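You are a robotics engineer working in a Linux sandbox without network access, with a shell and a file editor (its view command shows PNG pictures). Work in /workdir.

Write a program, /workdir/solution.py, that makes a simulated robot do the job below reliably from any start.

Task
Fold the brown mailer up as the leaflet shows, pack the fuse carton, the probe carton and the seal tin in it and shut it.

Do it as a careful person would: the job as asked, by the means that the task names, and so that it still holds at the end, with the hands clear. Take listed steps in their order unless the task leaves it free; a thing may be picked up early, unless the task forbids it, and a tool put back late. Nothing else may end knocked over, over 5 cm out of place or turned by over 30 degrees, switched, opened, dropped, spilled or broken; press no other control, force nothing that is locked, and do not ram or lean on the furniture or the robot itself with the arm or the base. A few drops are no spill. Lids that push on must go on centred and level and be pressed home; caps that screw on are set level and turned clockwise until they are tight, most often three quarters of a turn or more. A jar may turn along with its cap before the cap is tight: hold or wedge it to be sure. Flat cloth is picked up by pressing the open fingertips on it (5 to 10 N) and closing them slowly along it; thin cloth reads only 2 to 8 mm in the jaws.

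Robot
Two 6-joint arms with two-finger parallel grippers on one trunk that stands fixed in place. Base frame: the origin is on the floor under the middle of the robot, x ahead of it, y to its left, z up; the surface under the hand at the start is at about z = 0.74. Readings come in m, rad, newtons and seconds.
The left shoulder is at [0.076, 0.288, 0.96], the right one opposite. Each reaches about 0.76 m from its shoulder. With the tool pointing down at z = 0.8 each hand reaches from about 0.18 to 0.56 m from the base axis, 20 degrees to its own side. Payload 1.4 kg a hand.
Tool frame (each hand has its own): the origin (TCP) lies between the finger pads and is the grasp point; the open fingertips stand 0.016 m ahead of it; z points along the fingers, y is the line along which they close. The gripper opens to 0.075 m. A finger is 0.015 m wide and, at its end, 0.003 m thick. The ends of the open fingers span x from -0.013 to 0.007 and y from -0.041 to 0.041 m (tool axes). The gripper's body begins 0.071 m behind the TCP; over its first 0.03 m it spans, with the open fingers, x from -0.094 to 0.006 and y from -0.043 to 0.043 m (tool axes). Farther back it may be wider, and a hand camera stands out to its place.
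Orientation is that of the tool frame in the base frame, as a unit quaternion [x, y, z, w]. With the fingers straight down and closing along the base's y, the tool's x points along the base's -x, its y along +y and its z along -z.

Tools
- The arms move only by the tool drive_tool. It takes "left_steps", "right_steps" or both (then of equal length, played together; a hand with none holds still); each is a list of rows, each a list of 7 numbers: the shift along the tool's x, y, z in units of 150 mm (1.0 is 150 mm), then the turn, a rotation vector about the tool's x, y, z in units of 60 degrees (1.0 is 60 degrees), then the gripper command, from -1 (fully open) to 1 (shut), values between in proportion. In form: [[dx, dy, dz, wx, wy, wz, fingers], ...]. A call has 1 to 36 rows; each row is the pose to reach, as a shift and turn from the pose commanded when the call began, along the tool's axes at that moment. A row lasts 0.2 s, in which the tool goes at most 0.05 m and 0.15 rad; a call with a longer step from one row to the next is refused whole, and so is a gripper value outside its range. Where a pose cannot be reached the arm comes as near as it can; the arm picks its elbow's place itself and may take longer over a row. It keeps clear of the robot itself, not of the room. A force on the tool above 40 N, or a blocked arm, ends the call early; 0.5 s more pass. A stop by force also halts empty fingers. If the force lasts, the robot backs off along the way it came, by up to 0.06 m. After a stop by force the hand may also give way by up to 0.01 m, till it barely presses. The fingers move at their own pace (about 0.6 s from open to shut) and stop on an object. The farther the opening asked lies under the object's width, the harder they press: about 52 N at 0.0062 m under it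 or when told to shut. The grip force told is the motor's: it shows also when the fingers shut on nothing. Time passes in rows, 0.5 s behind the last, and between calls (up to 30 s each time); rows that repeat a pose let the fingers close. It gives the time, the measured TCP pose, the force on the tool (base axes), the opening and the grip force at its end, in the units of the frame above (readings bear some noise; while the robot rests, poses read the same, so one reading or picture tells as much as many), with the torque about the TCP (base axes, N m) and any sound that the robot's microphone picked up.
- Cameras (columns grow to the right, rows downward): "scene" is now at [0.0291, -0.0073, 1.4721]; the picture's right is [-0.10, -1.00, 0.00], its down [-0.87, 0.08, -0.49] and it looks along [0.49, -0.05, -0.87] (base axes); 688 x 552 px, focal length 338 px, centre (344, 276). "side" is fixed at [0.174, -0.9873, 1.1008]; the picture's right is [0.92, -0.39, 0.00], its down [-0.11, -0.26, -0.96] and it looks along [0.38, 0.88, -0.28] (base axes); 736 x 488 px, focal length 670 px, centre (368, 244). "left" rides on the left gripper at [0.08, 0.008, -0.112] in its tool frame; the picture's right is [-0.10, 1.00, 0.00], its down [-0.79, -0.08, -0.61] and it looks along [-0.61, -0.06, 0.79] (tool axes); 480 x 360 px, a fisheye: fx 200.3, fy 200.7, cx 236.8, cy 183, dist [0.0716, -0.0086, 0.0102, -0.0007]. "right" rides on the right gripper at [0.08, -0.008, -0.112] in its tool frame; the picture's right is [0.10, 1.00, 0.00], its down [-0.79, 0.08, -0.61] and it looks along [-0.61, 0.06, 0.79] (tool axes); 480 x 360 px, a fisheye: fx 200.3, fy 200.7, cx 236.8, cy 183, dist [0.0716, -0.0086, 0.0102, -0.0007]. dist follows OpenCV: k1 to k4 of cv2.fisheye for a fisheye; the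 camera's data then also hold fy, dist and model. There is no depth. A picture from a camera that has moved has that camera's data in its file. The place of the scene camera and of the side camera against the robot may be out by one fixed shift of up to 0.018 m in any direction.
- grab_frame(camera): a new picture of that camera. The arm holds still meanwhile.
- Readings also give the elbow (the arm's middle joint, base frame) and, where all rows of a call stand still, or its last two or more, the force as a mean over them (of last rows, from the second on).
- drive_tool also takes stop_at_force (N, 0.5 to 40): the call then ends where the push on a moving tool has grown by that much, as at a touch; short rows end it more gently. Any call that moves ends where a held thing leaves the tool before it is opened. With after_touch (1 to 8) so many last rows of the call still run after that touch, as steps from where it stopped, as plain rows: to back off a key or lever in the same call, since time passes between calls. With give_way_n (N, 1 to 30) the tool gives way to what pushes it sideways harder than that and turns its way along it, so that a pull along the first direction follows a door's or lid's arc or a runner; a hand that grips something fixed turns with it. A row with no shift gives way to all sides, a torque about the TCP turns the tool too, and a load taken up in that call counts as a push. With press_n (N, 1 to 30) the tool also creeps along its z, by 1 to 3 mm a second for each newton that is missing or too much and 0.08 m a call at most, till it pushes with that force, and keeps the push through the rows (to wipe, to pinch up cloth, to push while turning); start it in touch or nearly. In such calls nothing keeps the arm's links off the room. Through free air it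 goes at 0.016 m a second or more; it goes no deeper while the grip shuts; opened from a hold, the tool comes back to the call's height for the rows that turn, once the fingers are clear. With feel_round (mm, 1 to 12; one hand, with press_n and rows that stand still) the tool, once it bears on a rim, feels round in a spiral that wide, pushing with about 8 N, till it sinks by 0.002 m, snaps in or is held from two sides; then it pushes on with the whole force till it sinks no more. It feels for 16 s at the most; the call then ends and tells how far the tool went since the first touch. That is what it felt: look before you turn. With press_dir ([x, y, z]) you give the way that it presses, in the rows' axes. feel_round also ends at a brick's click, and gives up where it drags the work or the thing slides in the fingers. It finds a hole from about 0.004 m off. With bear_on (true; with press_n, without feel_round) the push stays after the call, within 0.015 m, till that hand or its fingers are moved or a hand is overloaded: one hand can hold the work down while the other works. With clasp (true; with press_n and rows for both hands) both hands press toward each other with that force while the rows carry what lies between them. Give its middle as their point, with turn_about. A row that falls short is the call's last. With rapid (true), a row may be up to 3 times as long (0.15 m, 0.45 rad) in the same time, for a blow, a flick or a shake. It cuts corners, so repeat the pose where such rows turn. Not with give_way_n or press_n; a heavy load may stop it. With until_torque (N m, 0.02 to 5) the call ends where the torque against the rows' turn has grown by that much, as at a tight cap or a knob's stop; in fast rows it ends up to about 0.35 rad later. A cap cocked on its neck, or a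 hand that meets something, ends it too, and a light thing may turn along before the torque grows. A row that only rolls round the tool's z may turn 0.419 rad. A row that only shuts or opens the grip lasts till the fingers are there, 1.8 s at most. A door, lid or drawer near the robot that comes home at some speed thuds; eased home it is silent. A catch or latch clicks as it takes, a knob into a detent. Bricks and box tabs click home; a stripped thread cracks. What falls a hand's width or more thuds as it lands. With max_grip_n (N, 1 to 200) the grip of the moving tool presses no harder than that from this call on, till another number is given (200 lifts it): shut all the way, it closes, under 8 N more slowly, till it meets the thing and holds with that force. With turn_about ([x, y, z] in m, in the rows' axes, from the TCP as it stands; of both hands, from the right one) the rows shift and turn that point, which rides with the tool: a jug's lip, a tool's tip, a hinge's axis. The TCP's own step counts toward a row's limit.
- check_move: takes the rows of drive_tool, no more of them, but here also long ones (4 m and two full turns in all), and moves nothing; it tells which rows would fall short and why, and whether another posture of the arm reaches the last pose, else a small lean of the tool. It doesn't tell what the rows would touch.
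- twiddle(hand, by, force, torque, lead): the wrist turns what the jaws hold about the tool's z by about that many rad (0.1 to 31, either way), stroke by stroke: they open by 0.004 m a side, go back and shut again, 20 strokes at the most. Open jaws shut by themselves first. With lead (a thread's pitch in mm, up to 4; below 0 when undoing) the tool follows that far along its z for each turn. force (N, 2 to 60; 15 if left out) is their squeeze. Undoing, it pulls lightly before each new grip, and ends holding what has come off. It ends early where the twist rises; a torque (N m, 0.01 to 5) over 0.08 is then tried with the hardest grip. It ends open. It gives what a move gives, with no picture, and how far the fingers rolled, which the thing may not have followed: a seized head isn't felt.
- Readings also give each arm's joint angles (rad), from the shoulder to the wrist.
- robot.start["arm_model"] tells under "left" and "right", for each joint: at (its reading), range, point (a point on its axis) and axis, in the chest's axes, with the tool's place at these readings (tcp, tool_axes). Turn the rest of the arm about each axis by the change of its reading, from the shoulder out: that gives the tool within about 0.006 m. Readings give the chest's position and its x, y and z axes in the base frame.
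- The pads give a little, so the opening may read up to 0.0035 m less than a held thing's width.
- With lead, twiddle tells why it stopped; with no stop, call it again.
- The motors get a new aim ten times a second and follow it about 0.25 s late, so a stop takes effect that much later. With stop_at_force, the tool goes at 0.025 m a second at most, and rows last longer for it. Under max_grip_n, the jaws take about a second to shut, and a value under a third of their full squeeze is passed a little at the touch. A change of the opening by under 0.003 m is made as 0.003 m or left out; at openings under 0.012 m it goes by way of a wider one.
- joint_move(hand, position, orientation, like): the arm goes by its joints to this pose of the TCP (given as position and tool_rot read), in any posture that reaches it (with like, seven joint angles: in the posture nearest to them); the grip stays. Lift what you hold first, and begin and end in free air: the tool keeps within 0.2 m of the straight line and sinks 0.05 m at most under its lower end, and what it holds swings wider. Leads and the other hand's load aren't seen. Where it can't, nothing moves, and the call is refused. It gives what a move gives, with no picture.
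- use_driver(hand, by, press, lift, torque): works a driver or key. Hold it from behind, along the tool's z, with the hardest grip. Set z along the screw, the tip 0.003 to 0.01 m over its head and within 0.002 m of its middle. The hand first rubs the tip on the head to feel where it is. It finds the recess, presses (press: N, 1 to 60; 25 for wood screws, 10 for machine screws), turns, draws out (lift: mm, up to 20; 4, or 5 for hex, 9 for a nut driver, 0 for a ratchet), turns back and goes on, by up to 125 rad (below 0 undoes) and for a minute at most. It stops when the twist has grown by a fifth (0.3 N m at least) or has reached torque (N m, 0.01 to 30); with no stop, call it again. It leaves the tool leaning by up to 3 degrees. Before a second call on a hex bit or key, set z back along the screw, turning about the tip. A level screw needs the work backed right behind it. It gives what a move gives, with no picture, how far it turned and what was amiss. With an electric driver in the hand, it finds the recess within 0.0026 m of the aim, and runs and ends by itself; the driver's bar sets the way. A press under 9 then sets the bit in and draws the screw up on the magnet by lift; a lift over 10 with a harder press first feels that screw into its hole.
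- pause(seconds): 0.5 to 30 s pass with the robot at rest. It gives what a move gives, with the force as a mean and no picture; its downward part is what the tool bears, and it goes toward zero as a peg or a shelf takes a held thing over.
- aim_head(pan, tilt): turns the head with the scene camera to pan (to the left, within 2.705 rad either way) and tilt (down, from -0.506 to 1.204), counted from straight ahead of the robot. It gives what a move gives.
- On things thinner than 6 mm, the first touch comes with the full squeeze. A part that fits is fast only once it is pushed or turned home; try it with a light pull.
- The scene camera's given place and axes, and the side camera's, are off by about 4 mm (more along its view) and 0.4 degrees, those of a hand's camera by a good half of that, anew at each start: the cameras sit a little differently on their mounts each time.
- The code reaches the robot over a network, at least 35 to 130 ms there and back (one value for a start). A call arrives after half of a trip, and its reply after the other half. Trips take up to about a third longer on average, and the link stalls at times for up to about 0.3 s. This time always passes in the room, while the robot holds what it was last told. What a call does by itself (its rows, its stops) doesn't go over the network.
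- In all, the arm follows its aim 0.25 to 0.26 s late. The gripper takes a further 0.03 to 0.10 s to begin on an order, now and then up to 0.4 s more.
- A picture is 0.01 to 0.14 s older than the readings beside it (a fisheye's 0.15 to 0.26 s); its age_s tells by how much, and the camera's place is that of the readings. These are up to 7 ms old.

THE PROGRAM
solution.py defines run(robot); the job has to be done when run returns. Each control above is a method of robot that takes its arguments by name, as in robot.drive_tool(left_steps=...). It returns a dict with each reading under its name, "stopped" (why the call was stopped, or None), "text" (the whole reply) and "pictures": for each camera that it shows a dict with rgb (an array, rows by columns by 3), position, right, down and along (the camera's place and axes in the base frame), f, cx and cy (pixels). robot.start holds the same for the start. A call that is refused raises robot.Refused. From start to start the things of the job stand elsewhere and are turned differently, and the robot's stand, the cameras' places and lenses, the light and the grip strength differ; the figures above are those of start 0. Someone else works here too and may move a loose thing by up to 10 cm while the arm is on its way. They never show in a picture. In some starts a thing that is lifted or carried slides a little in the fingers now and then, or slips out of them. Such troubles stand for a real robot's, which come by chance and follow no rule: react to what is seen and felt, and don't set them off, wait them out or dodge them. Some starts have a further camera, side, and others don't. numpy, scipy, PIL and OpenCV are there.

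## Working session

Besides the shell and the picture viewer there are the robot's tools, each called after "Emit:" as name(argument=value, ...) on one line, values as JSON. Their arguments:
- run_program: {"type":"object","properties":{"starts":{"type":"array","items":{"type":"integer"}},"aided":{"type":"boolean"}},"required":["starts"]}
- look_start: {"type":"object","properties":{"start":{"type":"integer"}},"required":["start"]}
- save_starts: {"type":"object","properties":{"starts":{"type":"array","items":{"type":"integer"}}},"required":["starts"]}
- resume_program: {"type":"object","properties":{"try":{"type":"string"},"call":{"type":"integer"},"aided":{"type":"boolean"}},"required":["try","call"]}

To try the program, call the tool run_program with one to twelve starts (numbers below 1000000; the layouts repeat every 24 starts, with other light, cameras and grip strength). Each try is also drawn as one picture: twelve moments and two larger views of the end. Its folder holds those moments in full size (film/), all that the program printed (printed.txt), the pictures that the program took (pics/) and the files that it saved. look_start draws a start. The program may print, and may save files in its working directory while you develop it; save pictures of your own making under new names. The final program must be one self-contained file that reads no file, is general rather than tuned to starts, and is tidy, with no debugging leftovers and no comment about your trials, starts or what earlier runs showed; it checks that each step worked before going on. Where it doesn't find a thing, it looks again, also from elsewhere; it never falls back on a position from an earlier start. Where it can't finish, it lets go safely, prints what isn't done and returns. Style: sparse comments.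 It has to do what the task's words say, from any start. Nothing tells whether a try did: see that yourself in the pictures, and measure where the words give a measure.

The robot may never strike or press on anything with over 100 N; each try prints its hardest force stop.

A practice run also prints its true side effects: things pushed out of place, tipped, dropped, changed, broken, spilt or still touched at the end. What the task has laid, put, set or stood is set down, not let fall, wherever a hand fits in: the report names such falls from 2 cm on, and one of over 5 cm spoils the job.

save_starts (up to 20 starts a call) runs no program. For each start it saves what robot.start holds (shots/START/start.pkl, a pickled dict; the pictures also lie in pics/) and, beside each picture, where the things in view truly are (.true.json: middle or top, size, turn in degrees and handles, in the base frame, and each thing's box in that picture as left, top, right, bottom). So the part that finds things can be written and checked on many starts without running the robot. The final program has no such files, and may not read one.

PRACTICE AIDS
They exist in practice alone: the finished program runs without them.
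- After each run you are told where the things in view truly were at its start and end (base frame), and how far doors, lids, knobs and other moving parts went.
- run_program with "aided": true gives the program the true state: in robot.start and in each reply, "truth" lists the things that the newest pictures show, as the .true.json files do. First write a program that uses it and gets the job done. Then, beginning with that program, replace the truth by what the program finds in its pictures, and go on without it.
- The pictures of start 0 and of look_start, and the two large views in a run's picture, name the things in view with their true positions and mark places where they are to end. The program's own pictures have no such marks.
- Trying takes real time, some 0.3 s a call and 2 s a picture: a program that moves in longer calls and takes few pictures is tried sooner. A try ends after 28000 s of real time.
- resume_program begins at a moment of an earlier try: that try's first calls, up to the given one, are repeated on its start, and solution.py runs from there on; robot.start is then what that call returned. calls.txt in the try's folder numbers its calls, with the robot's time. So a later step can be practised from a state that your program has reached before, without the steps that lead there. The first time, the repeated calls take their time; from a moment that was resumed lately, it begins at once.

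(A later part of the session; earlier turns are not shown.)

```bash
cd /workdir; wc dev/src/*.py; cat dev/src/j_close.py; cat dev/src/z_job.py
```

```text
   180    793   5458 dev/src/a_geom.py
   110    567   4218 dev/src/b_card.py
   130    810   5624 dev/src/c_body.py
   207   1376  10388 dev/src/d_vision.py
   181   1199   9264 dev/src/e_find.py
   315   1688  13917 dev/src/e_motion.py
    61    374   2972 dev/src/f_eyes.py
   297   1934  15765 dev/src/g_bench.py
   272   1907  15349 dev/src/h_fold.py
   111    780   6815 dev/src/j_close.py
   211   1349  10946 dev/src/k_pack.py
   393   1931  17736 dev/src/z_job.py
  2468  14708 118452 total


class Closer(Folder):
    """The ways of folding the lid's flaps and shutting it."""

    def fold_wing(self, arm, m, keys):
        """Folds a wing nearly onto the lid, so that it springs back to a right angle."""
        wing, angles = "wing" + SIDE[m], np.linspace(self.box.angles["wing" + SIDE[m]] - 10, 163, 14)
        stations = []
        for a in angles:
            box = self.box.but({wing: a, "lid": self.box.angles["lid"] + np.interp(a, (0, 25, 90, 150), (0, 10, 3, -3))})
            F, force = box.frames()[wing], self.resistance(box, wing, wing, (m * 132, 190))
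            stations.append((partial(fingertip, apply(F, (m * 132, 190, 0)), toward=F[:3, 2], force=force),
                             self.around(arm, box, touched=[wing])))
        way = self.stroke(arm, stations, keys)
        self.approach(arm, way[0], 30 * unit(unit(way[0].spot() - way[1].spot()) - way[0].T[:3, 2]))
        self.move(arm, *way[:4], speed=50)
        self.note("wing broken", arm)
        self.move(arm, *way[4:8], speed=50)
        self.note("wing square", arm)
        self.move(arm, *way[8:], way[-1].but(force=1.2 * way[-1].force), speed=50)
        self.rig.take(self.robot.pause(seconds=8.0))
        self.note("wing creased", arm)
        back = [aim.but(force=aim.force * max(a - 95, 0) / 70) for aim, a in zip(way, angles) if a > 65]
        self.move(arm, *back[::-1], speed=80)
        self.box = self.box.but({wing: 93})
        self.withdraw(arm)

    def fold_tuck(self, arm, keys):
        """Presses the tuck flap's edge toward the lid's crease, which folds the flap and leaves the lid standing."""
        x, start, stations = -arm.side * 25, self.box.angles["tuck"], []
        for a in np.linspace(start, 106, 10):
            box = self.box.but({"tuck": a})
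            place = box.on("tuck", x, TUCK_END - 1)
            force = min(4.5, 2 + (a - start) / 6) * unit(box.on("lid", x, LID_Y) - place)
            stations.append((partial(fingertip, place, toward=-EZ, force=force), self.around(arm, box, touched=["tuck"])))
        way = self.stroke(arm, stations, keys, freedom=(1, 0.2, 0.2))
        self.approach(arm, way[0], 25 * EZ)
        self.move(arm, *way[:4], speed=40)
        self.note("tuck bent", arm)
        self.move(arm, *way[4:], speed=40, still=5)
        self.note("tuck creased", arm)
        self.move(arm, *[aim.but(force=aim.force * share) for aim, share in zip(way[:4:-1], (1, 0.6, 0.3, 0, 0))], speed=50)
        self.box = self.box.but({"tuck": 60})
        self.withdraw(arm, 45 * EZ)

    def lower_lid(self, arm, keys, end, force=0.0):
        """Presses on the corner between lid and tuck flap, steeply enough that the mailer doesn't slide."""
        x, start, stations = -arm.side * 15, self.box.angles["lid"], []
        for a in np.linspace(start, end, 10):
            box = self.box.but({"lid": a})
            place = box.on("lid", x, TUCK_Y) + 9 * max(cosd(a + box.angles["tuck"]), 0) * EZ
            lean = np.interp(a, (20, 70), (15, 0))
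            push = min(6, (90 + 8 * min(a - start, 20)) / (120 * sind(a + lean)))
            stations.append((partial(fingertip, place, toward=-EZ, force=push * box.dir(0, -sind(lean), -cosd(lean))),
                             self.around(arm, box, touched=offspring("lid"))))
        way = self.stroke(arm, stations, keys, freedom=(1, 0.3, 0.3))
        self.approach(arm, way[0], 25 * EZ)
        self.move(arm, *way[:4], speed=40)
        self.note("lid going", arm)
        self.move(arm, *way[4:], way[-1].but(force=way[-1].force - force * EZ), speed=40, still=5)
        self.note("lid down", arm)
        self.box = self.box.but({"lid": 0.6 * end})
        self.move(arm, *[aim.but(force=(0, 0, 0)) for aim in way[:3:-1]], speed=50)
        self.withdraw(arm, 40 * EZ)

    def back_up(self, arm, keys):
        """Lays the fingers against the back wall, just under the lid's crease."""
        place, forward = self.box.at(-arm.side * 8, FLOOR_Y + 3, WALL - 6), self.box.dir(0, -1)
        aim, = self.stroke(arm, [(lambda R: fingertip(place, R, forward), self.around(arm, touched=["back", "lid"]))], keys)
        self.approach(arm, aim, 30 * unit(-forward - aim.T[:3, 2]))
        self.move(arm, aim, speed=30)

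    def tuck_in(self, arm):
        """With the jaws astride the lid's edge, one finger pushes the tuck flap in and the other takes the lid down."""
        lid, tuck = self.box.angles["lid"], self.box.angles["tuck"]
        course = [(lid, tuck - 12)] + [(lid + min(1, 2 * t) * (48 - lid), tuck + t * (113 - tuck)) for t in np.linspace(0, 1, 6)]
        course += [(a, 113) for a in (53, 58, 63, 68)]
        stations, backward = [], self.box.dir(0, 1)
        for a, b in course:
            box = self.box.but({"lid": a, "tuck": b})
            normal, place = box.frames()["tuck"][:3, 2], box.on("tuck", 0, TUCK_Y + 33)
            force = (0.1 * max(b - tuck, 0) + 1.0 * (b > tuck)) * normal + 0.09 * max(a - 48, 0) * box.frames()["lid"][:3, 2]
            stations.append((partial(finger, place, inward=backward, width=41.0, toward=-EZ, force=force),
                             self.around(arm, box, touched=["tuck", "lid"])))
        keys = [axes(self.box.dir(0.36 * arm.side, slope, -1), self.box.dir(-arm.side, 0)) for slope in (0.4, 0.45, 0.67)]
        way = self.stroke(arm, stations, keys, want=3, freedom=(0.5, 0.2, 0.1))
        self.approach(arm, way[0], 25 * EZ)
        backer = self.rig.other(arm)
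        braces = [backer.aim.but(force=-0.7 * aim.force * (1, 1, 0)) for aim in way]
        for part, tag in ((slice(0, 4), "tuck going"), (slice(4, 7), "tuck square"), (slice(7, 9), "tuck at wall"), (slice(9, 11), "tuck in")):
            self.rig.move({arm: way[part], backer: braces[part]}, speed=30, still=2)
            self.note(tag, arm)
        off = way[-1].but(force=(0, 0, 0))
        self.rig.move({arm: [off.but(width=60.0), off.shifted(self.box.dir(0, -10, 55)).but(width=60.0)], backer: braces[:1] * 2}, speed=40)
        self.box, arm.engaged = self.box.but({"lid": 67, "tuck": 101}), False

    def press_shut(self, arm, keys, force):
        x, stations = -arm.side * 15, []
        for a in np.linspace(self.box.angles["lid"] - 5, 90, 5):
            box = self.box.but({"lid": a, "tuck": 90 + 0.5 * (90 - a)})
            stations.append((partial(fingertip, box.on("lid", x, TUCK_Y - 18), toward=-EZ, force=-2 * EZ),
                             self.around(arm, box, touched=offspring("lid") + ["front"])))
        way = self.stroke(arm, stations, keys)
        self.approach(arm, way[0], 30 * EZ)
        self.move(arm, *way, speed=30)
        self.note("lid low", arm)
        self.move(arm, way[-1].but(force=-force * EZ), speed=30, still=10)
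        self.note("lid pressed", arm)
        self.box = box
        self.withdraw(arm, 45 * EZ)


PIVOT = vec(0, 55, 0)
BLANK = np.vstack([ring for _, ring in RIMS.values()])
WORK_ZONE = block((200, 600), (-365, 330), [BENCH])


class Job(Packer):
    """The job, step by step; each step is checked in pictures and repeated where it fell short."""

    station = None

    def step(self, what, act, check, tries=3):
        left = 3 * tries
        while left > 0:
            try:
                self.keep_station()
                act()
            except Moved:
                left -= 1
                continue
            except Failed as trouble:
                print(f"Trying to {what}: {trouble}.")
                self.park()
            left -= 3
            self.note(what)
            try:
                done = check()
            except Failed:
                self.park()
                done = check()
            if done:
                return
        raise Failed(f"could not {what}")

    def shows(self, arm, crease, least, low, high, **more):
        return self.look("scene", arm.name, scan={crease: (low, high)}, **more).angles[crease] >= least

    def from_side(self, arm, **more):
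        """Looks at the mailer with a hand's camera from that hand's side."""
        self.free(arm)
        self.travel(arm, aim_at(self.box.at(-arm.side * 200, -20, 160), *self.axes(arm.side, (10, 40, 190)), OPEN))
        return self.look("scene", arm.name, **more)

    def survey(self):
        self.park()
        for pan in (0.0, 0.35, -0.35, 0.0):
            self.rig.take(self.robot.aim_head(pan=pan, tilt=1.05))
            pic = self.eyes.picture("scene")
            self.box = self.box or find_blank([pic])
            self.stand = find_stand(pic) if self.stand is None else self.stand
            if self.box and self.stand is not None:
                break
        else:
            raise Failed("could not find the blank and the leaflet's stand")
        if pan:
            self.rig.take(self.robot.aim_head(pan=0.0, tilt=1.05))
        self.look(shift=20)
        self.calibrate(6)
        self.park()
        self.look()
        pic = self.pics[0]
        self.stand = next(T for T in (find_stand(pic), self.stand) if T is not None)
        near, left = find_bench(pic)
        self.limits = (near, near + 560), (apply(self.stand, BOARD[0] * EX)[1] - 40, left)
        self.standing = stand_balls(self.stand)
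        for item in self.items:
            self.seek(item)

    def clearance(self, T, things):
        """How far the flat blank keeps from things and from the robot, and its middle from the bench's near edge."""
        rim, low = apply(T, BLANK), things[things[:, 2] < BENCH + 15]
        return min(apart(balls(rim, 0), low), rim[:, 0].min() - 85, apply(T, PIVOT)[0] - self.limits[0][0] - 45)

    def first_station(self):
        return max((flat_pose(385, y, 180) for y in range(37, 120, 10)), key=lambda T: min(self.clearance(T, self.standing), 28))

    def course(self, goal, things):
        """Poses that take the flat blank to a goal, clear of things and within easy reach (A* on a lattice)."""
        def placed(cell):
            R = rot(EZ, yaw_of(goal) + 7.5 * cell[2])
            return pose(apply(goal, PIVOT) + 15 * vec(*cell[:2], 0) - R @ PIVOT, R)

        def length(cell):
            return hypot(15 * cell[0], 15 * cell[1], 25 * cell[2])

        x, y, _ = (apply(self.box.T, PIVOT) - apply(goal, PIVOT)) / 15
        queue, ways = [(0, 0, (round(x), round(y), round(wrap(yaw_of(self.box.T) - yaw_of(goal)) / 7.5)), None)], {None: []}
        while (0, 0, 0) not in ways:
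            _, cost, cell, before = heappop(queue)
            if cell in ways:
                continue
            T = placed(cell)
            ways[cell] = ways[before] + [T]
            toll = 1 + (max(0, 45 - self.clearance(T, things)) / 12) ** 2 + (hypot(*apply(T, PIVOT)[:2] - (380, 30)) / 130) ** 2
            for move in product((-1, 0, 1), repeat=3):
                after, total = (cell[0] + move[0], cell[1] + move[1], (cell[2] + move[2] + 24) % 48 - 24), cost + toll * length(move)
                if after not in ways:
                    heappush(queue, (total + length(after), total, after, cell))
        return ways[0, 0, 0]

    def clear_bench(self):
        """Sets the items aside that lie where the blank will pass or the hands will work."""
        swept = [apply(T, 1.12 * BLANK) for T in self.course(self.first_station(), self.standing)]
        zone = ConvexHull(np.vstack([WORK_ZONE] + swept)[:, :2]).equations

        def clear(item):
            return (item.corners()[:, :2] @ zone[:, :2].T + zone[:, 2]).max(1).min() > 0

        def seen_clear(item):
            self.park()
            self.seek(item)
            return clear(item)

        for item in sorted(self.items, key=lambda item: item.T[0, 3]):
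            if not clear(item):
                self.step(f"set the {item.name} aside", lambda: self.set_aside(self.known(item), zone), partial(seen_clear, item), 5)

    def known(self, item):
        if item.T is None:
            self.seek(item)
        return item

    def slide_toward(self, goal):
        """One leg of the way on which the mailer, still mostly flat, is slid to a pose."""
        start, things, (left, right) = self.box.T, self.fixtures, self.rig.arms.values()
        flat = self.box.angles["back"] < 20
        course = self.course(goal, things) if flat else swing(start, goal, PIVOT)
        shifts = [apply(T, PIVOT) - apply(start, PIVOT) for T in course]
        last = next((i for i, T in enumerate(course) if np.linalg.norm(shifts[i]) > 200 or gap(start, T)[1] > 62), len(course)) - 1
        picks = sorted({last * k // 4 for k in (4, 3, 2)}, reverse=True)
        legs = [(i, course[i], [left, right]) for i in picks]
        legs += [(i, pose(shifts[i]) @ start, arms) for i in picks for arms in ([left, right], [left], [right])]
        for i, end, arms in legs + [(last // 4, course[last // 4], [left, right])]:
            poses = swing(start, end, PIVOT)
            need = min([18] + [self.clearance(T, things) - 4 for T in [start] + course[:i + 1]])
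            if max(gap(start, end)) < 2 or flat and min(self.clearance(T, things) for T in poses) < need:
                continue
            if self.slide(poses, arms):
                return
        raise Failed("no place on the card suits the fingers")

    def bring(self, goal, near=14.0):
        """Moves the mailer to a pose by the means that suit its state."""
        def there():
            shift, turn = gap(self.box.T, goal)
            return max(shift, 3.5 * turn) < near + 4 * max(len(legs) - 4, 0)

        def leg():
            legs.append(self.box.T)
            if self.box.angles["front"] > 55:
                self.hold_wall(self.rig.right if self.box.angles["outer-"] < 80 < self.box.angles["outer+"] else self.rig.left, 0, goal)
            else:
                self.slide_toward(goal)

        def seen_there():
            self.park()
            self.look(shift=20)
            return there()

        self.station, legs = None, []
        if not there():
            self.step("move the mailer", leg, seen_there, 10)
        self.station = goal

    def keep_station(self):
        if self.station is not None and self.box.angles["lid"] < 30:
            shift, turn = gap(self.box.T, self.station)
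            if shift > 35 or turn > 12:
                self.park()
                self.bring(self.station)

    def raise_back(self):
        """With the lid to the right: starts the front wall and the tuck flap, and folds the back wall up."""
        left, right = self.rig.arms.values()

        def start_front():
            self.hold(right, -25, -15, self.axes(-1, (-80, 50, 180)), 16)
            self.pry(left, "front", (-25, -129.3), {"front": 52}, 10, self.axes(-1, (90, 9, 180), (90, -5, 180)))

        def start_tuck():
            self.hold(left, 0, 195, self.axes(-1, (110, 55, 200)), 14)
            self.pry(right, "tuck", (0, TUCK_END), {"tuck": 46}, 10, self.axes(-1, (-90, 9, 180), (-90, -5, 180)))

        def lift_back():
            self.hold(left, 0, 20, self.axes(-1, (80, 50, 180)), 14)
            angles = np.linspace(self.box.angles["back"], 85, 12)
            way = self.get_under(right, "back", "tuck", (0, TUCK_END - 18), angles, self.axes(-1, (-90, 50, 180)), {"lid": 7})
            self.fold_along(right, way, angles, "back", 0)

        def crease_back():
            self.hold(left, 0, -48, self.axes(-1, (73, 65, 173)), 16, self.box.but({"back": LIMIT, "front": 0}))
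            keys = self.axes(-1, (-87, 73, -170), (-90, 45, 180), (-49, 26, -173))
            self.crease(right, "back", "lid", (0, 200), keys, 20, bent={"lid": self.box.angles["lid"] + 5})
            self.withdraw(left, self.box.dir(0, -25, 25))
            self.park(left)

        flaps = {"lid": 4, "tuck": 4}
        self.step("start the front wall", start_front, partial(self.shows, left, "front", 11, 0, 40), 4)
        self.step("start the tuck flap", start_tuck, partial(self.shows, right, "tuck", 11, 0, 30), 4)
        self.step("lift the back wall", lift_back, partial(self.shows, right, "back", 20, 0, 60, loose=flaps))
        self.step("fold the back wall", crease_back, partial(self.shows, right, "back", 68, 20, 100, loose=flaps))

    def turn_to_front(self):
        goal = flat_pose(440, 0, -90)

        def turned():
            self.park()
            return gap(self.look(shift=20, loose={"back": 4, "lid": 3, "front": 3}).T, goal)[1] < 25

        self.station = None
        self.step("turn the mailer", lambda: self.lead_by_tuck(self.rig.right, pose(-6 * EX) @ goal), turned, 2)
        self.bring(goal, 22.0)

    def raise_front(self):
        left, right = self.rig.arms.values()

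        def crease_front():
            self.hold(left, 0, 26, self.axes(1, (16, 31, 167)), 14, *[self.box.but({"front": a}) for a in (105, 120, 138)])
            angles = np.linspace(self.box.angles["front"], 138, 12)
            keys = self.axes(1, (97, 35, -37), (130, 65, -46), (169, 69, 36))
            self.fold_along(right, self.get_under(right, "front", "front", (69, -116), angles, keys), angles, "front", 20)

        self.step("fold the front wall", crease_front, partial(self.shows, right, "front", 55, 0, 81, loose={"back": 4}))

    def fold_ears(self, arm):
        m = -arm.side

        def fold(wall, ear):
            self.hold(self.rig.other(arm), -m * 15, 0, self.axes(m, (2, 40, 181)), 12)
            if wall == "front":
                y, end, keys = -84, 128, self.axes(m, (170, 60, -56), (158, 57, -76), (169, 40, -90))
            else:
                y, end, keys = 84, LIMIT, self.axes(m, (167, 59, -87), (131, 38, -102), (108, 29, -113))
            self.crease(arm, ear, ear, (m * 140, y), keys, 5, end, {wall: self.box.angles[wall] + 2}, 0.7)

        def folded(ear):
            return self.from_side(arm, scan={ear: (0, 100)}, loose={"front": 3, "back": 3}).angles[ear] >= 55

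        for wall in ("front", "back"):
            ear = wall + "_ear" + SIDE[m]
            self.step(f"fold the {arm.name} {wall} ear", partial(fold, wall, ear), partial(folded, ear))

    def roll_side(self, arm):
        m, other = -arm.side, self.rig.other(arm)
        outer, top, inner = list(rolled(m))[:3]
        clicks, first = self.rig.clicks, self.box.angles["outer" + SIDE[-m]] < 80

        def hold_floor():
            self.hold(other, -m * 15, 0, self.axes(m, (12, 37, 175)), 15, self.box, self.box.but({outer: 100, inner: 80}))

        def start():
            hold_floor()
            self.pry(arm, inner, (m * EDGE_X, 0), {inner: 46}, 9, self.axes(m, (110, 25, -90), (90, 30, -90)))

        def lift():
            hold_floor()
            angles = np.r_[np.linspace(self.box.angles[outer], 88, 10), 90, 90, 90]
            bent, widths = {inner: 11, top: np.r_[[20] * 10, 32, 44, 56]}, np.r_[[36] * 9, 32, 24, 12, 4]
            keys = self.axes(m, (168, 53, -94), (161, 50, -96), (148, 48, -103), (150, 64, -100))
            self.fold_along(arm, self.get_under(arm, outer, inner, (m * 222, 0), angles, keys, bent, widths), angles, outer, 3)
            self.box = self.box.but({top: 26, inner: 5})

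        def lifted():
            guesses = [{outer: a, top: 26 if a > 25 else 8} for a in range(0, 61, 4)]
            return self.look("scene", arm.name, guesses=guesses, loose={outer: 4, top: 2}).angles[outer] >= 30

        def unknowns():
            folds = ((26, 5), (38, 30), (40, 62), (53, 42), (53, 62))
            guesses = [{outer: 88, top: 72, inner: 105}] + [{outer: a, top: b, inner: c} for a in (35, 43, 51, 59) for b, c in folds]
            return dict(guesses=guesses, loose={outer: 5, top: 3, inner: 8, "front": 4, "back": 4})

        def right_walls():
            for wall in WALLS:
                self.right_wall(other, -m, wall)

        def roll():
            self.free(other)
            if first:
                right_walls()
                self.hold(other, -m * 55, 0, self.axes(m, (30, 20, 180)), 13)
            else:
                self.hold_wall(other, -m)
            if self.from_side(arm, **unknowns()).angles[outer] > 80:
                above = self.astride(arm, m, 36.0)
                self.approach(arm, above, 55 * EZ - 30 * above.T[:3, 2])
            elif not self.roll_in(arm, m):
                raise Failed("the wall stuck")
            if self.seat(arm, m) and first:
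                right_walls()

        def locked():
            self.park()
            if self.rig.clicks >= clicks + 2:
                self.box = self.box.but(rolled(m) | {"front": 87, "back": 87})
                return self.look(loose={"front": 2, "back": 2})
            if self.box.angles[outer] > 80:
                self.box = self.box.but(dict(zip(rolled(m), (51, 45, 62, 81, 81))))
            self.look(**unknowns())
            return False

        self.step(f"start the {arm.name} side", start, partial(self.shows, arm, inner, 8, 0, 40, loose={outer: 3}), 7)
        self.step(f"lift the {arm.name} side", lift, lifted)
        self.step(f"roll the {arm.name} side in", roll, locked, 4)

    def fill(self):
        def seen_packed(item):
            self.park()
            self.look()
            self.seek(item)
            return item.packed

        self.bring(flat_pose(390, 0, -90))
        for item, places in zip(self.items, ((-38, -46), (13, -8), (55, 48))):
            self.seek(item)
            self.step(f"pack the {item.name}", lambda: self.pack(self.known(item), *places), partial(seen_packed, item), 5)

    def shut(self):
        left, right = self.rig.arms.values()

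        def fold_wing(arm):
            m = -arm.side
            self.hold_wall(self.rig.other(arm), 0)
            self.look("scene", self.rig.other(arm).name)
            self.fold_wing(arm, m, self.axes(m, (175, 59, -105), (166, 65, -84), (132, 75, -78)))

        def square(wing):
            self.park()
            return self.look(scan={wing: (0, 120)}, loose={"lid": 6, "tuck": 4, wing: 6}).angles[wing] >= 90

        def tuck_in():
            self.park(right)
            if self.box.angles["lid"] < 33:
                self.lower_lid(left, self.axes(-1, (180, 45, -90)), 76)
                self.look("scene", "left", scan={"lid": (0, 60)}, loose={"tuck": 8})
            self.back_up(left, self.axes(1, (-15, 52, 180)))
            self.tuck_in(right)

        def tucked():
            if left.engaged:
                self.withdraw(left)
            guesses = [{"lid": a, "tuck": b} for a, b in ((20, 60), (32, 60), (42, 60), (50, 68), (60, 105), (70, 102), (80, 96))]
            angle = self.from_side(left, guesses=guesses, loose={"lid": 8, "tuck": 8}).angles["tuck"]
            self.park(left)
            return angle > 85

        def closed():
            self.park()
            self.look()
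            angle = self.from_side(left, scan={"lid": (30, 92)}).angles["lid"]
            self.park()
            return angle > 84

        for arm in (right, left):
            self.step(f"fold the {arm.name} wing", partial(fold_wing, arm), partial(square, "wing" + SIDE[-arm.side]))
        self.step("fold the tuck flap", lambda: self.fold_tuck(left, self.axes(-1, (180, 45, -90))),
                  partial(self.shows, left, "tuck", 48, 10, 80, loose={"lid": 8}))
        self.step("tuck the flap in", tuck_in, tucked, 4)
        self.step("press the lid shut", lambda: self.press_shut(right, self.axes(1, (140, 35, -40)), 10), closed)

    def stages(self):
        left, right = self.rig.arms.values()
        return [
            ("finding the things", self.survey),
            ("making room", self.clear_bench),
            ("placing the blank", lambda: self.bring(self.first_station())),
            ("calibrating", lambda: self.calibrate(3)),
            ("the back wall", self.raise_back),
            ("turning the mailer", self.turn_to_front),
            ("the front wall", self.raise_front),
            ("the right ears", lambda: self.fold_ears(right)),
            ("the left ears", lambda: self.fold_ears(left)),
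            ("the right side", lambda: self.roll_side(right)),
            ("the left side", lambda: self.roll_side(left)),
            ("packing", self.fill),
            ("shutting the lid", self.shut),
        ]


def run(robot):
    job = Job(robot)
    stages = job.stages()
    try:
        while stages:
            stages[0][1]()
            stages.pop(0)
        print("The mailer is folded, packed and shut.")
    except (Failed, robot.Refused) as trouble:
        print(f"Stopped: {trouble}. Not done: {', '.join(name for name, _ in stages)}.")
        try:
            job.park()
        except (Failed, robot.Refused):
            print("The hands could not be taken back.")
```

```bash
cd /workdir; grep -n "== checkpoint" runs/064_start5/out.txt runs/064_start13/out.txt runs/064_start21/out.txt | tail -40; awk '/checkpoint.*12/{f=1} f' runs/064_start5/out.txt | cut -c1-260 | head -150
```

```text
runs/064_start5/out.txt:6:== checkpoint 1 call 39 t=83
runs/064_start5/out.txt:27:== checkpoint 2 call 77 t=140
runs/064_start5/out.txt:48:== checkpoint 3 call 110 t=219
runs/064_start5/out.txt:50:== checkpoint 4 call 125 t=254
runs/064_start5/out.txt:94:== checkpoint 5 call 228 t=451
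runs/064_start5/out.txt:99:== checkpoint 6 call 238 t=477
runs/064_start5/out.txt:109:== checkpoint 7 call 255 t=531
runs/064_start5/out.txt:122:== checkpoint 8 call 283 t=596
runs/064_start5/out.txt:134:== checkpoint 9 call 311 t=662
runs/064_start5/out.txt:193:== checkpoint 10 call 434 t=873
runs/064_start5/out.txt:234:== checkpoint 11 call 511 t=1020
runs/064_start5/out.txt:278:== checkpoint 12 call 595 t=1172
runs/064_start13/out.txt:6:== checkpoint 1 call 41 t=86
runs/064_start13/out.txt:27:== checkpoint 2 call 80 t=140
runs/064_start13/out.txt:51:== checkpoint 3 call 114 t=215
runs/064_start13/out.txt:53:== checkpoint 4 call 129 t=245
runs/064_start13/out.txt:97:== checkpoint 5 call 232 t=436
runs/064_start13/out.txt:102:== checkpoint 6 call 242 t=463
runs/064_start13/out.txt:112:== checkpoint 7 call 259 t=516
runs/064_start13/out.txt:125:== checkpoint 8 call 287 t=580
runs/064_start13/out.txt:137:== checkpoint 9 call 315 t=644
runs/064_start13/out.txt:203:== checkpoint 10 call 446 t=862
runs/064_start13/out.txt:238:== checkpoint 11 call 511 t=989
runs/064_start13/out.txt:282:== checkpoint 12 call 595 t=1130
runs/064_start21/out.txt:6:== checkpoint 1 call 39 t=79
runs/064_start21/out.txt:45:== checkpoint 2 call 115 t=185
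runs/064_start21/out.txt:74:== checkpoint 3 call 163 t=299
runs/064_start21/out.txt:76:== checkpoint 4 call 178 t=325
runs/064_start21/out.txt:120:== checkpoint 5 call 281 t=514
runs/064_start21/out.txt:125:== checkpoint 6 call 291 t=540
runs/064_start21/out.txt:135:== checkpoint 7 call 308 t=594
runs/064_start21/out.txt:147:== checkpoint 8 call 336 t=659
runs/064_start21/out.txt:159:== checkpoint 9 call 364 t=723
runs/064_start21/out.txt:218:== checkpoint 10 call 487 t=933
runs/064_start21/out.txt:263:== checkpoint 11 call 572 t=1087
runs/064_start21/out.txt:307:== checkpoint 12 call 657 t=1233
== checkpoint 4 call 125 t=254
== DONE 3 calibrating real 340
   stroke right room 0 bend 0 [(-100, 50, 0)] -> [(-100, 50, 0)]
[129] fit  m=0.97 s=0.95 n=206 [385.3  44.5 740. ] -177.8 | true [370, 44, 742] -177.0 
[136] pry in l at [ -22.4 -128.3    0.4] off [ 2.6 -3.  -0.1] push [-0.5  5.1 -3.8] felt [-0.7  5.7 -4.7] w 45.5
[137] pry in box [370, 45, 741] -177.0 0 
[138] pry up l at [-26.  -81.1  47.5] off [-3.7 21.9 -6.7] push [ 0.4  0.5 -0.2] felt [-1.7  0.9 -0.8] w 45.0
[139] pry up box [370, 45, 741] -177.0 0 front=10
[142] -- start the front wall
[144] fit  m=0.96 s=0.93 n=160 [385.7  45.6 740. ] -177.8 | true [370, 45, 741] -177.0 front=8~1(10)
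[149] pry in l at [ -22.7 -125.1    2.1] off [ 2.3 -0.3 -7.3] push [-0.2  4.3 -0.2] felt [-0.7  5.  -0.3] w 45.5
[150] pry in box [370, 45, 741] -177.0 0 front=10
[151] pry up l at [ -22.2 -109.5   39.8] off [ 0.4 -9.2 -7.2] push [ 0.4  5.9 -1.5] felt [-0.8  5.9  0.4] w 45.5
[152] pry up box [370, 45, 741] -177.0 0 front=46
[155] -- start the front wall
[157] fit  m=0.96 s=0.93 n=158 [385.8  45.3 740. ] -177.8 | true [370, 45, 741] -177.0 front=17~1(19)
   stroke left room 0 bend 0 [(70, 55, -20)] -> [(70, 55, -20)]
[163] fit  m=0.96 s=0.93 n=160 [385.8  43.9 740. ] -177.9 | true [370, 45, 741] -177.0 
[170] pry in r at [  1.7 310.1  -1.1] off [ 1.7  1.1 -1.6] push [-0.2 -4.7 -2.4] felt [-0.5 -6.6 -5. ] w 46.5
[171] pry in box [370, 45, 742] -177.0 0 
[172] pry up r at [ -1.8 270.4  41.6] off [ -3.5 -20.9  -3.6] push [ 0.3 -0.6 -2.1] felt [ 0.1 -0.5  1.1] w 43.7
[173] pry up box [370, 45, 742] -177.0 0 tuck=9
[176] -- start the tuck flap
[178] fit  m=0.91 s=0.93 n=157 [385.7  44.  740. ] -177.9 | true [370, 45, 742] -177.0 tuck=6~1(9)
[183] pry in r at [  5.2 309.3  -0.8] off [ 5.2  0.5 -8. ] push [-0.2 -4.4  0.9] felt [ 0.3 -4.1  0.2] w 44.2
[184] pry in box [370, 45, 742] -177.0 0 tuck=10
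[185] pry up r at [  5.6 294.   33.9] off [ 0.4  3.3 -4.9] push [ 0.4 -5.3 -0.6] felt [-2.4 -5.   1. ] w 44.2
[186] pry up box [370, 45, 741] -177.0 0 tuck=46
[189] -- start the tuck flap
[191] fit  m=0.92 s=0.93 n=151 [385.5  44.6 740. ] -177.8 | true [370, 45, 742] -177.0 tuck=16~1(19)
   stroke left room 0 bend 0 [(100, 50, 0)] -> [(100, 50, 0)]
[197] fit  m=0.96 s=0.95 n=247 [385.9  44.6 740. ] -177.7 | true [370, 45, 742] -177.0 
[202] under r at [  0.4 295.4   5. ] off [ 0.4 -0.8 -0.2] push [ 0.1  0.2 -0. ] felt [ 1.1 -0.3  0.2] w 37.7
[203] under box [370, 45, 741] -177.0 0 tuck=19 front=19
[204] creased r at [ -0.4  47.7 231.5] off [-0.4 -0.9 -0.8] push [-0.1 -1.2 -0.5] felt [-1.1 -0.8 -0.8] w 35.0
[205] creased box [370, 44, 741] -177.0 0 tuck=26 back=81 front=19 lid=11
[207] -- lift the back wall
[209] fit  m=0.82 s=0.95 n=328 [385.7  44.8 740. ] -177.9 | true [370, 44, 741] -177.0 tuck=19~1(20) back=29~1(33) lid=7~1(1)
   stroke left room 0 bend 0 [(107, 65, 7)] -> [(107, 65, 7)]
[215] fit  m=0.96 s=0.96 n=274 [386.2  45.5 740. ] -177.4 | true [370, 44, 742] -177.0 back=29~1(33)
[220] creased r at [  3.8 -49.4  79.9] off [ 3.8  1.4 -1.9] push [-0.6 -2.  -3.6] felt [-1.8 -2.6 -2.2] w 0.0
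[221] creased box [370, 44, 742] -177.0 0 lid=15 front=9 tuck=20 back=138 back_ear+=-7
[226] -- fold the back wall
[228] fit  m=0.96 s=0.95 n=336 [385.   44.6 740. ] -177.7 | true [370, 45, 741] -177.0 tuck=20~1(20) back=80~1(81) lid=5~2(4)
== checkpoint 5 call 228 t=451
== DONE 4 the back wall real 644
[231] fit  m=0.93 s=0.95 n=252 [384.   46.5 740. ] -177.7 | true [370, 45, 741] -177.0 
[236] -- turn the mailer
[238] fit  m=1.00 s=1.00 n=172 [440.7   3.6 740. ] -90.5 | true [425, 4, 741] -90.0 lid=2~2(nan) front=13~1(nan) back=82~1(nan)
== checkpoint 6 call 238 t=477
== DONE 5 turning the mailer real 671
   stroke left room 0 bend 0 [(16, 31, 167)] -> [(16, 31, 167)]
[241] fit  m=0.53 s=1.00 n=245 [440.8   3.7 740. ] -90.4 | true [425, 4, 741] -90.0 
[246] under r at [  68.1 -135.9    5.1] off [ -0.9 -18.7   1.1] push [ -1.7   9.4 -11.7] felt [ -1.6  10.8 -14.2] w 35.5
[247] under box [425, 4, 741] -90.0 0 back=81 front=14 lid=3 back_ear-=-1 back_ear+=-1
[249] creased r at [ 75.7 -15.6  37. ] off [ 6.7  6.4 -2.1] push [-3.2  6.  -7.2] felt [-1.6  6.4 -6.3] w 35.0
[250] creased box [427, 4, 741] -89.0 0 back=80 front_ear+=-8 front=140 back_ear+=-1 lid=3 back_ear-=-1 front_ear-=-9
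[253] -- fold the front wall
[255] fit  m=0.97 s=1.00 n=319 [440.9   4.1 740. ] -89.8 | true [427, 4, 741] -89.0 front=76~2(73) back=80~0(80)
== checkpoint 7 call 255 t=531
== DONE 6 the front wall real 751
   stroke left room 0 bend 2 [(2, 40, -179)] -> [(5, 41, -178)]
[261] fit  m=0.62 s=1.00 n=256 [440.9   3.1 740. ] -89.6 | true [427, 4, 741] -89.0 
[266] creased r at [ 66.7 -43.5  23.5] off [ -1.8 -12.   -8.5] push [-0.3 -1.1  0.3] felt [-1.6  0.  -1. ] w 0.0
[267] creased box [427, 4, 741] -89.0 0 front_ear+=142 back=80 front=75 back_ear+=-1 back_ear-=-1 front_ear-=-1 lid=3
[270] -- fold the right front ear
[273] fit  m=0.98 s=1.00 n=284 [441.    2.2 740. ] -89.6 | true [427, 4, 741] -89.0 front=75~0(75) back=80~0(80) front_ear+=72~4(83)
   stroke right room 3 bend 5 [(167, 59, -87), (131, 38, -102), (108, 29, -113)] -> [(166, 60, -86), (126, 37, -103), (102, 30, -116)]
[276] creased r at [57.3 39.5 27.5] off [-4.2  4.8 -0.4] push [-0.8  0.4 -0.1] felt [-1.6  1.3 -0.7] w 0.0
[277] creased box [427, 4, 741] -89.0 0 back_ear+=142 back=76 front=75 front_ear+=83 back_ear-=-1 front_ear-=-1 lid=3
[280] -- fold the right back ear
[283] fit  m=0.97 s=1.00 n=321 [441.3   1.5 740. ] -89.6 | true [427, 4, 741] -89.0 front=75~0(75) back=76~0(75) back_ear+=82~2(83)
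== checkpoint 8 call 283 t=596
== DONE 7 the right ears real 853
   stroke right room 0 bend 0 [(178, 40, -1)] -> [(178, 40, -1)]
[289] fit  m=0.57 s=1.00 n=307 [441.7   1.6 740. ] -89.5 | true [427, 3, 741] -89.0 
[294] creased l at [-67.1 -42.9  23.7] off [  1.4 -11.8  -7.9] push [ 0.7 -1.  -0.3] felt [1.3 2.  0.5] w 0.0
[295] creased box [427, 3, 741] -89.0 0 front_ear-=144 back=75 front=76 back_ear+=83 front_ear+=83 back_ear-=-1 lid=3
[298] -- fold the left front ear
[301] fit  m=0.98 s=1.00 n=287 [441.6   3.1 740. ] -89.7 | true [427, 3, 741] -89.0 front=76~0(76) back=76~0(75) front_ear-=72~4(84)
[304] creased l at [-59.   41.1  26.9] off [ 2.5  4.3 -2.9] push [ 0.9  0.8 -0.3] felt [ 2.6  0.7 -0.3] w 0.0
[305] creased box [427, 3, 741] -89.0 0 back_ear-=143 back=76 front=76 front_ear-=84 back_ear+=83 front_ear+=83 lid=2
[308] -- fold the left back ear
[311] fit  m=0.99 s=1.00 n=310 [441.8   3.8 740. ] -89.6 | true [427, 3, 741] -89.0 front=75~0(76) back=75~0(74) back_ear-=82~2(84)
== checkpoint 9 call 311 t=662
== DONE 8 the left ears real 948
   stroke left room 0 bend 0 [(12, 37, 175)] -> [(12, 37, 175)]
[317] fit  m=0.65 s=1.00 n=325 [442.1   2.2 740. ] -89.5 | true [427, 3, 741] -89.0 
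[324] pry in r at [237.   -5.   -0.8] off [ 0.8 -5.  -1.3] push [-4.8  1.1 -4. ] felt [-5.9  1.6 -4.6] w 46.5
[325] pry in box [427, 3, 741] -89.0 0 front=76 back=74 front_ear-=84 back_ear-=84 front_ear+=83 back_ear+=83 lid=2
[326] pry up r at [223.4  -5.8  45.6] off [ 6.1 -0.8 -2.1] push [-5.1  0.5 -4. ] felt [-4.5 -0.2 -1. ] w 44.2
[327] pry up box [427, 3, 741] -89.0 0 inner+=16 top+=20 front=76 back=74 front_ear-=84 back_ear-=84 outer+=2 front_ear+=83 back_ear+=83 lid=2
[330] -- start the right side
[332] fit  m=1.00 s=1.00 n=330 [441.8   1.9 740. ] -89.6 | true [427, 3, 741] -89.0 inner+=4~1(2) outer+=1~0(0)
[337] pry in r at [236.8  -9.2  -0.9] off [ 0.8 -9.2 -8.9] push [-4.5  0.4 -0.3] felt [-4.4 -0.7 -1.8] w 44.2
[338] pry in box [427, 3, 741] -89.0 0 inner+=2 top+=4 front=76 back=74 front_ear-=84 back_ear-=84 front_ear+=83 back_ear+=83 lid=2
[339] pry up r at [219.3  -9.2  40.8] off [ 2.9  0.  -1.3] push [-4.5  0.4 -3.8] felt [-4.6 -1.4 -0.3] w 44.2
[340] pry up box [427, 3, 741] -89.0 0 inner+=18 top+=26 front=76 back=74 front_ear-=84 back_ear-=84 front_ear+=83 back_ear+=83 lid=2
[343] -- start the right side
[345] fit  m=1.00 s=1.00 n=332 [441.8   2.  740. ] -89.7 | true [427, 3, 741] -89.0 inner+=10~1(4) outer+=1~0(0)
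[348] under r at [221.7  -0.6   3.2] off [-1.6 -0.6 -1. ] push [ 0.6 -0.1  0.3] felt [-0.8 -0.9  0.7] w 34.8
[349] under box [427, 3, 741] -89.0 0 inner+=4 top+=9 front=76 back=74 front_ear-=84 back_ear-=84 outer+=1 front_ear+=83 back_ear+=83 lid=2
[350] creased r at [46.8 -2.2 94.9] off [-1.7 -2.2  1.1] push [-0.1 -0.4 -2.7] felt [ 1.  -0.6 -1.5] w 4.0
[351] creased box [427, 3, 741] -89.0 0 inner+=16 top+=49 front=76 back=74 outer+=91 front_ear+=97 back_ear+=98 front_ear-=84 back_ear-=84
[354] -- lift the right side
[356] fit  m=0.95 s=1.00 n=397 [441.6   0.8 740. ] -89.4 | true [427, 3, 741] -89.0 outer+=42~0(43) top+=25~1(24)
[361] fit  m=0.98 s=1.00 n=368 [442.5   2.9 739.9] -89.6 | true [428, 3, 741] -89.0 
[364] front drawn l at [-101.   -37.9   67.6] off [-0.8  2.   1.1] push [ 1.1 -0.  -7.8] felt [ 1.2 -1.6 -5.3] w 0.0
[365] front drawn box [428, 3, 741] -89.0 0 front_ear-=81 inner+=5 back_ear-=84 top+=24 front=92 outer+=43
[370] fit  m=0.96 s=1.00 n=326 [442.7   1.4 739.9] -89.7 | true [428, 3, 741] -89.0 
[373] back drawn l at [-98.   34.9  66.1] off [ 2.1 -2.5 -0.4] push [-0.2  0.4 -7.6] felt [ 1.3  1.8 -6.6] w 0.0
[374] back drawn box [428, 3, 742] -89.0 0 back_ear-=85 inner+=5 front_ear-=81 back=92 top+=24 lid=2 outer+=43
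   stroke left room 0 bend 0 [(30, 20, 180)] -> [(30, 20, 180)]
[380] fit  m=0.95 s=1.00 n=268 [442.6   2.5 739.9] -89.5 | true [428, 3, 741] -89.0 
[385] fit  m=0.97 s=1.00 n=331 [442.    1.9 739.9] -89.6 | true [428, 3, 741] -89.0 front=84~0(84) back=82~0(81) outer+=40~0(nan) top+=26~3(24) inner+=7~3(5)
[388] half r at [ 56.  -11.1  89.5] off [ 3.9 -3.1 -8.6] push [-2.   0.6 -1.6] felt [-2.2  0.6 -1.9] w 73.7
[389] half box [428, 3, 741] -89.0 0 top+=52 inner+=14 outer+=91 front_ear+=94 front_ear-=81 back_ear-=83 back_ear+=93 front=82 back=80
[390] more r at [59.9 -5.7 38.2] off [-2.3  2.3  2.1] push [ 0.1  0.1 -2.1] felt [-1.6  2.7 -3.4] w 38.7
[391] more box [428, 3, 741] -89.0 0 inner+=71 outer+=90 top+=68 front_ear+=91 back_ear+=93 back_ear-=83 front_ear-=81 front=82 back=81
[392] rolled r at [86.9 -5.1 31.2] off [-3.9  2.9  0.7] push [ 1.  -1.6  3. ] felt [-1.8  0.4  1.3] w 11.5
[393] rolled box [427, 3, 741] -90.0 0 inner+=109 outer+=90 top+=67 front_ear+=90 back_ear+=90 back_ear-=83 front_ear-=81 front=82 back=82
[395] astride r at [ 88.1 -21.7  72.8] off [-3.4  0.3  0.8] push [ 0.5  0.6 -0.4] felt [-0.2  0.7 -0.2] w 27.0
[396] astride box [427, 3, 741] -90.0 0 inner+=102 outer+=89 back_ear+=89 top+=63 front_ear+=89 back_ear-=83 front_ear-=81 front=83 back=82
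[397] shut r at [ 94.  -21.1  70.9] off [-1.5  0.9 -1.1] push [-0.3 -0.2 -5.1] felt [ 0.  -0.6 -6.6] w 8.5
[398] shut box [427, 3, 741] -89.0 0 outer+=90 inner+=113 back_ear+=90 top+=67 front_ear+=90 back_ear-=83 front_ear-=81 front=83 back=83
[399] pressed r at [ 94.6 -24.1  68.5] off [-0.9 -2.1 -3.5] push [ -2.4  -0.4 -28.8] felt [ -0.9  -2.7 -31.4] w 8.5
[400] pressed box [427, 3, 741] -89.0 0 outer+=90 inner+=113 back_ear+=90 top+=67 front_ear+=90 back_ear-=83 front_ear-=81 front=83 back=83
[401] eased r at [ 90.4 -23.7  67.9] off [-1.6 -1.7 -4.1] push [ -2.   -1.  -27.9] felt [ -4.5   2.7 -33.2] w 18.0
[402] eased box [427, 3, 741] -89.0 0 outer+=90 inner+=97 back_ear+=90 top+=74 front_ear+=90 back_ear-=83 front_ear-=81 front=83 back=83
   ![403] stopped in row 13 (right hand): the held thing left the tool; the commanded pose is now the measured one
[406] shut r at [ 92.5 -22.   70.3] off [-3.  -0.  -1.7] push [ 0.6 -1.3 -4.3] felt [ 2.  -3.2 -8.6] w 9.2
[407] shut box [428, 3, 741] -90.0 0 outer+=90 inner+=110 back_ear+=90 top+=70 front_ear+=90 back_ear-=83 front_ear-=81 front=83 back=83
[408] pressed r at [ 93.9 -24.2  68.2] off [-1.6 -2.2 -3.8] push [ -1.9  -1.3 -28.3] felt [ -0.1  -1.5 -29.3] w 9.2
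[409] pressed box [428, 3, 741] -90.0 0 outer+=90 inner+=107 back_ear+=90 top+=73 front_ear+=90 back_ear-=83 front_ear-=81 front=83 back=83
   ![410] heard: click, click
[410] eased r at [ 90.1 -24.2  66.6] off [-1.9 -2.2 -5.4] push [ -1.6  -1.9 -27.3] felt [ -2.3   0.8 -31.1] w 17.3
[411] eased box [428, 4, 741] -90.0 0 inner+=95 outer+=90 back_ear+=90 top+=85 front_ear+=90 back_ear-=83 front_ear-=81 front=84 back=84
[418] front drawn l at [-101.8  -45.4   68.4] off [ 0.7 -6.7  1.9] push [ 2.1  1.9 -9.2] felt [ 1.   3.2 -8.3] w 0.0
[419] front drawn box [428, 4, 741] -89.0 0 inner+=90 outer+=90 back_ear+=90 front_ear-=82 top+=90 front_ear+=90 back_ear-=83 back=88 front=91
[425] back drawn l at [-99.4  37.8  65.5] off [-1.   0.1 -1. ] push [-0.7 -1.4 -5.7] felt [ 0.7  1.1 -5. ] w 0.0
[426] back drawn box [428, 4, 741] -89.0 0 back_ear+=90 inner+=90 outer+=90 back_ear-=77 top+=90 front_ear+=90 front_ear-=82 back=91
[426] -- roll the right side in
[434] fit  m=0.99 s=0.99 n=190 [441.6  -9.8 739.9] -88.7 | true [427, -8, 741] -88.0 front=86~2(nan) back=91~0(nan)
== checkpoint 10 call 434 t=873
== DONE 9 the right side real 1297
   stroke right room 0 bend 8 [(168, 37, 5)] -> [(161, 42, 4)]
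[437] fit  m=0.91 s=0.99 n=305 [441.6 -10.  739.9] -88.8 | true [427, -8, 741] -88.0 front=85~0(91)
[444] pry in l at [-239.5   -4.2   -1. ] off [-3.3 -4.2 -1.5] push [ 5.1  0.6 -3.5] felt [ 5.2  1.6 -4.7] w 46.2
[445] pry in box [427, -8, 741] -88.0 0 front=90 inner+=90 back=91 outer+=90 front_ear+=90 back_ear+=90 top+=89 back_ear-=77
[446] pry up l at [-224.8   -4.7   46.6] off [-5.1 -0.5 -1. ] push [ 4.8 -0.3 -2.3] felt [ 4.8 -1.9 -0.9] w 46.2
```

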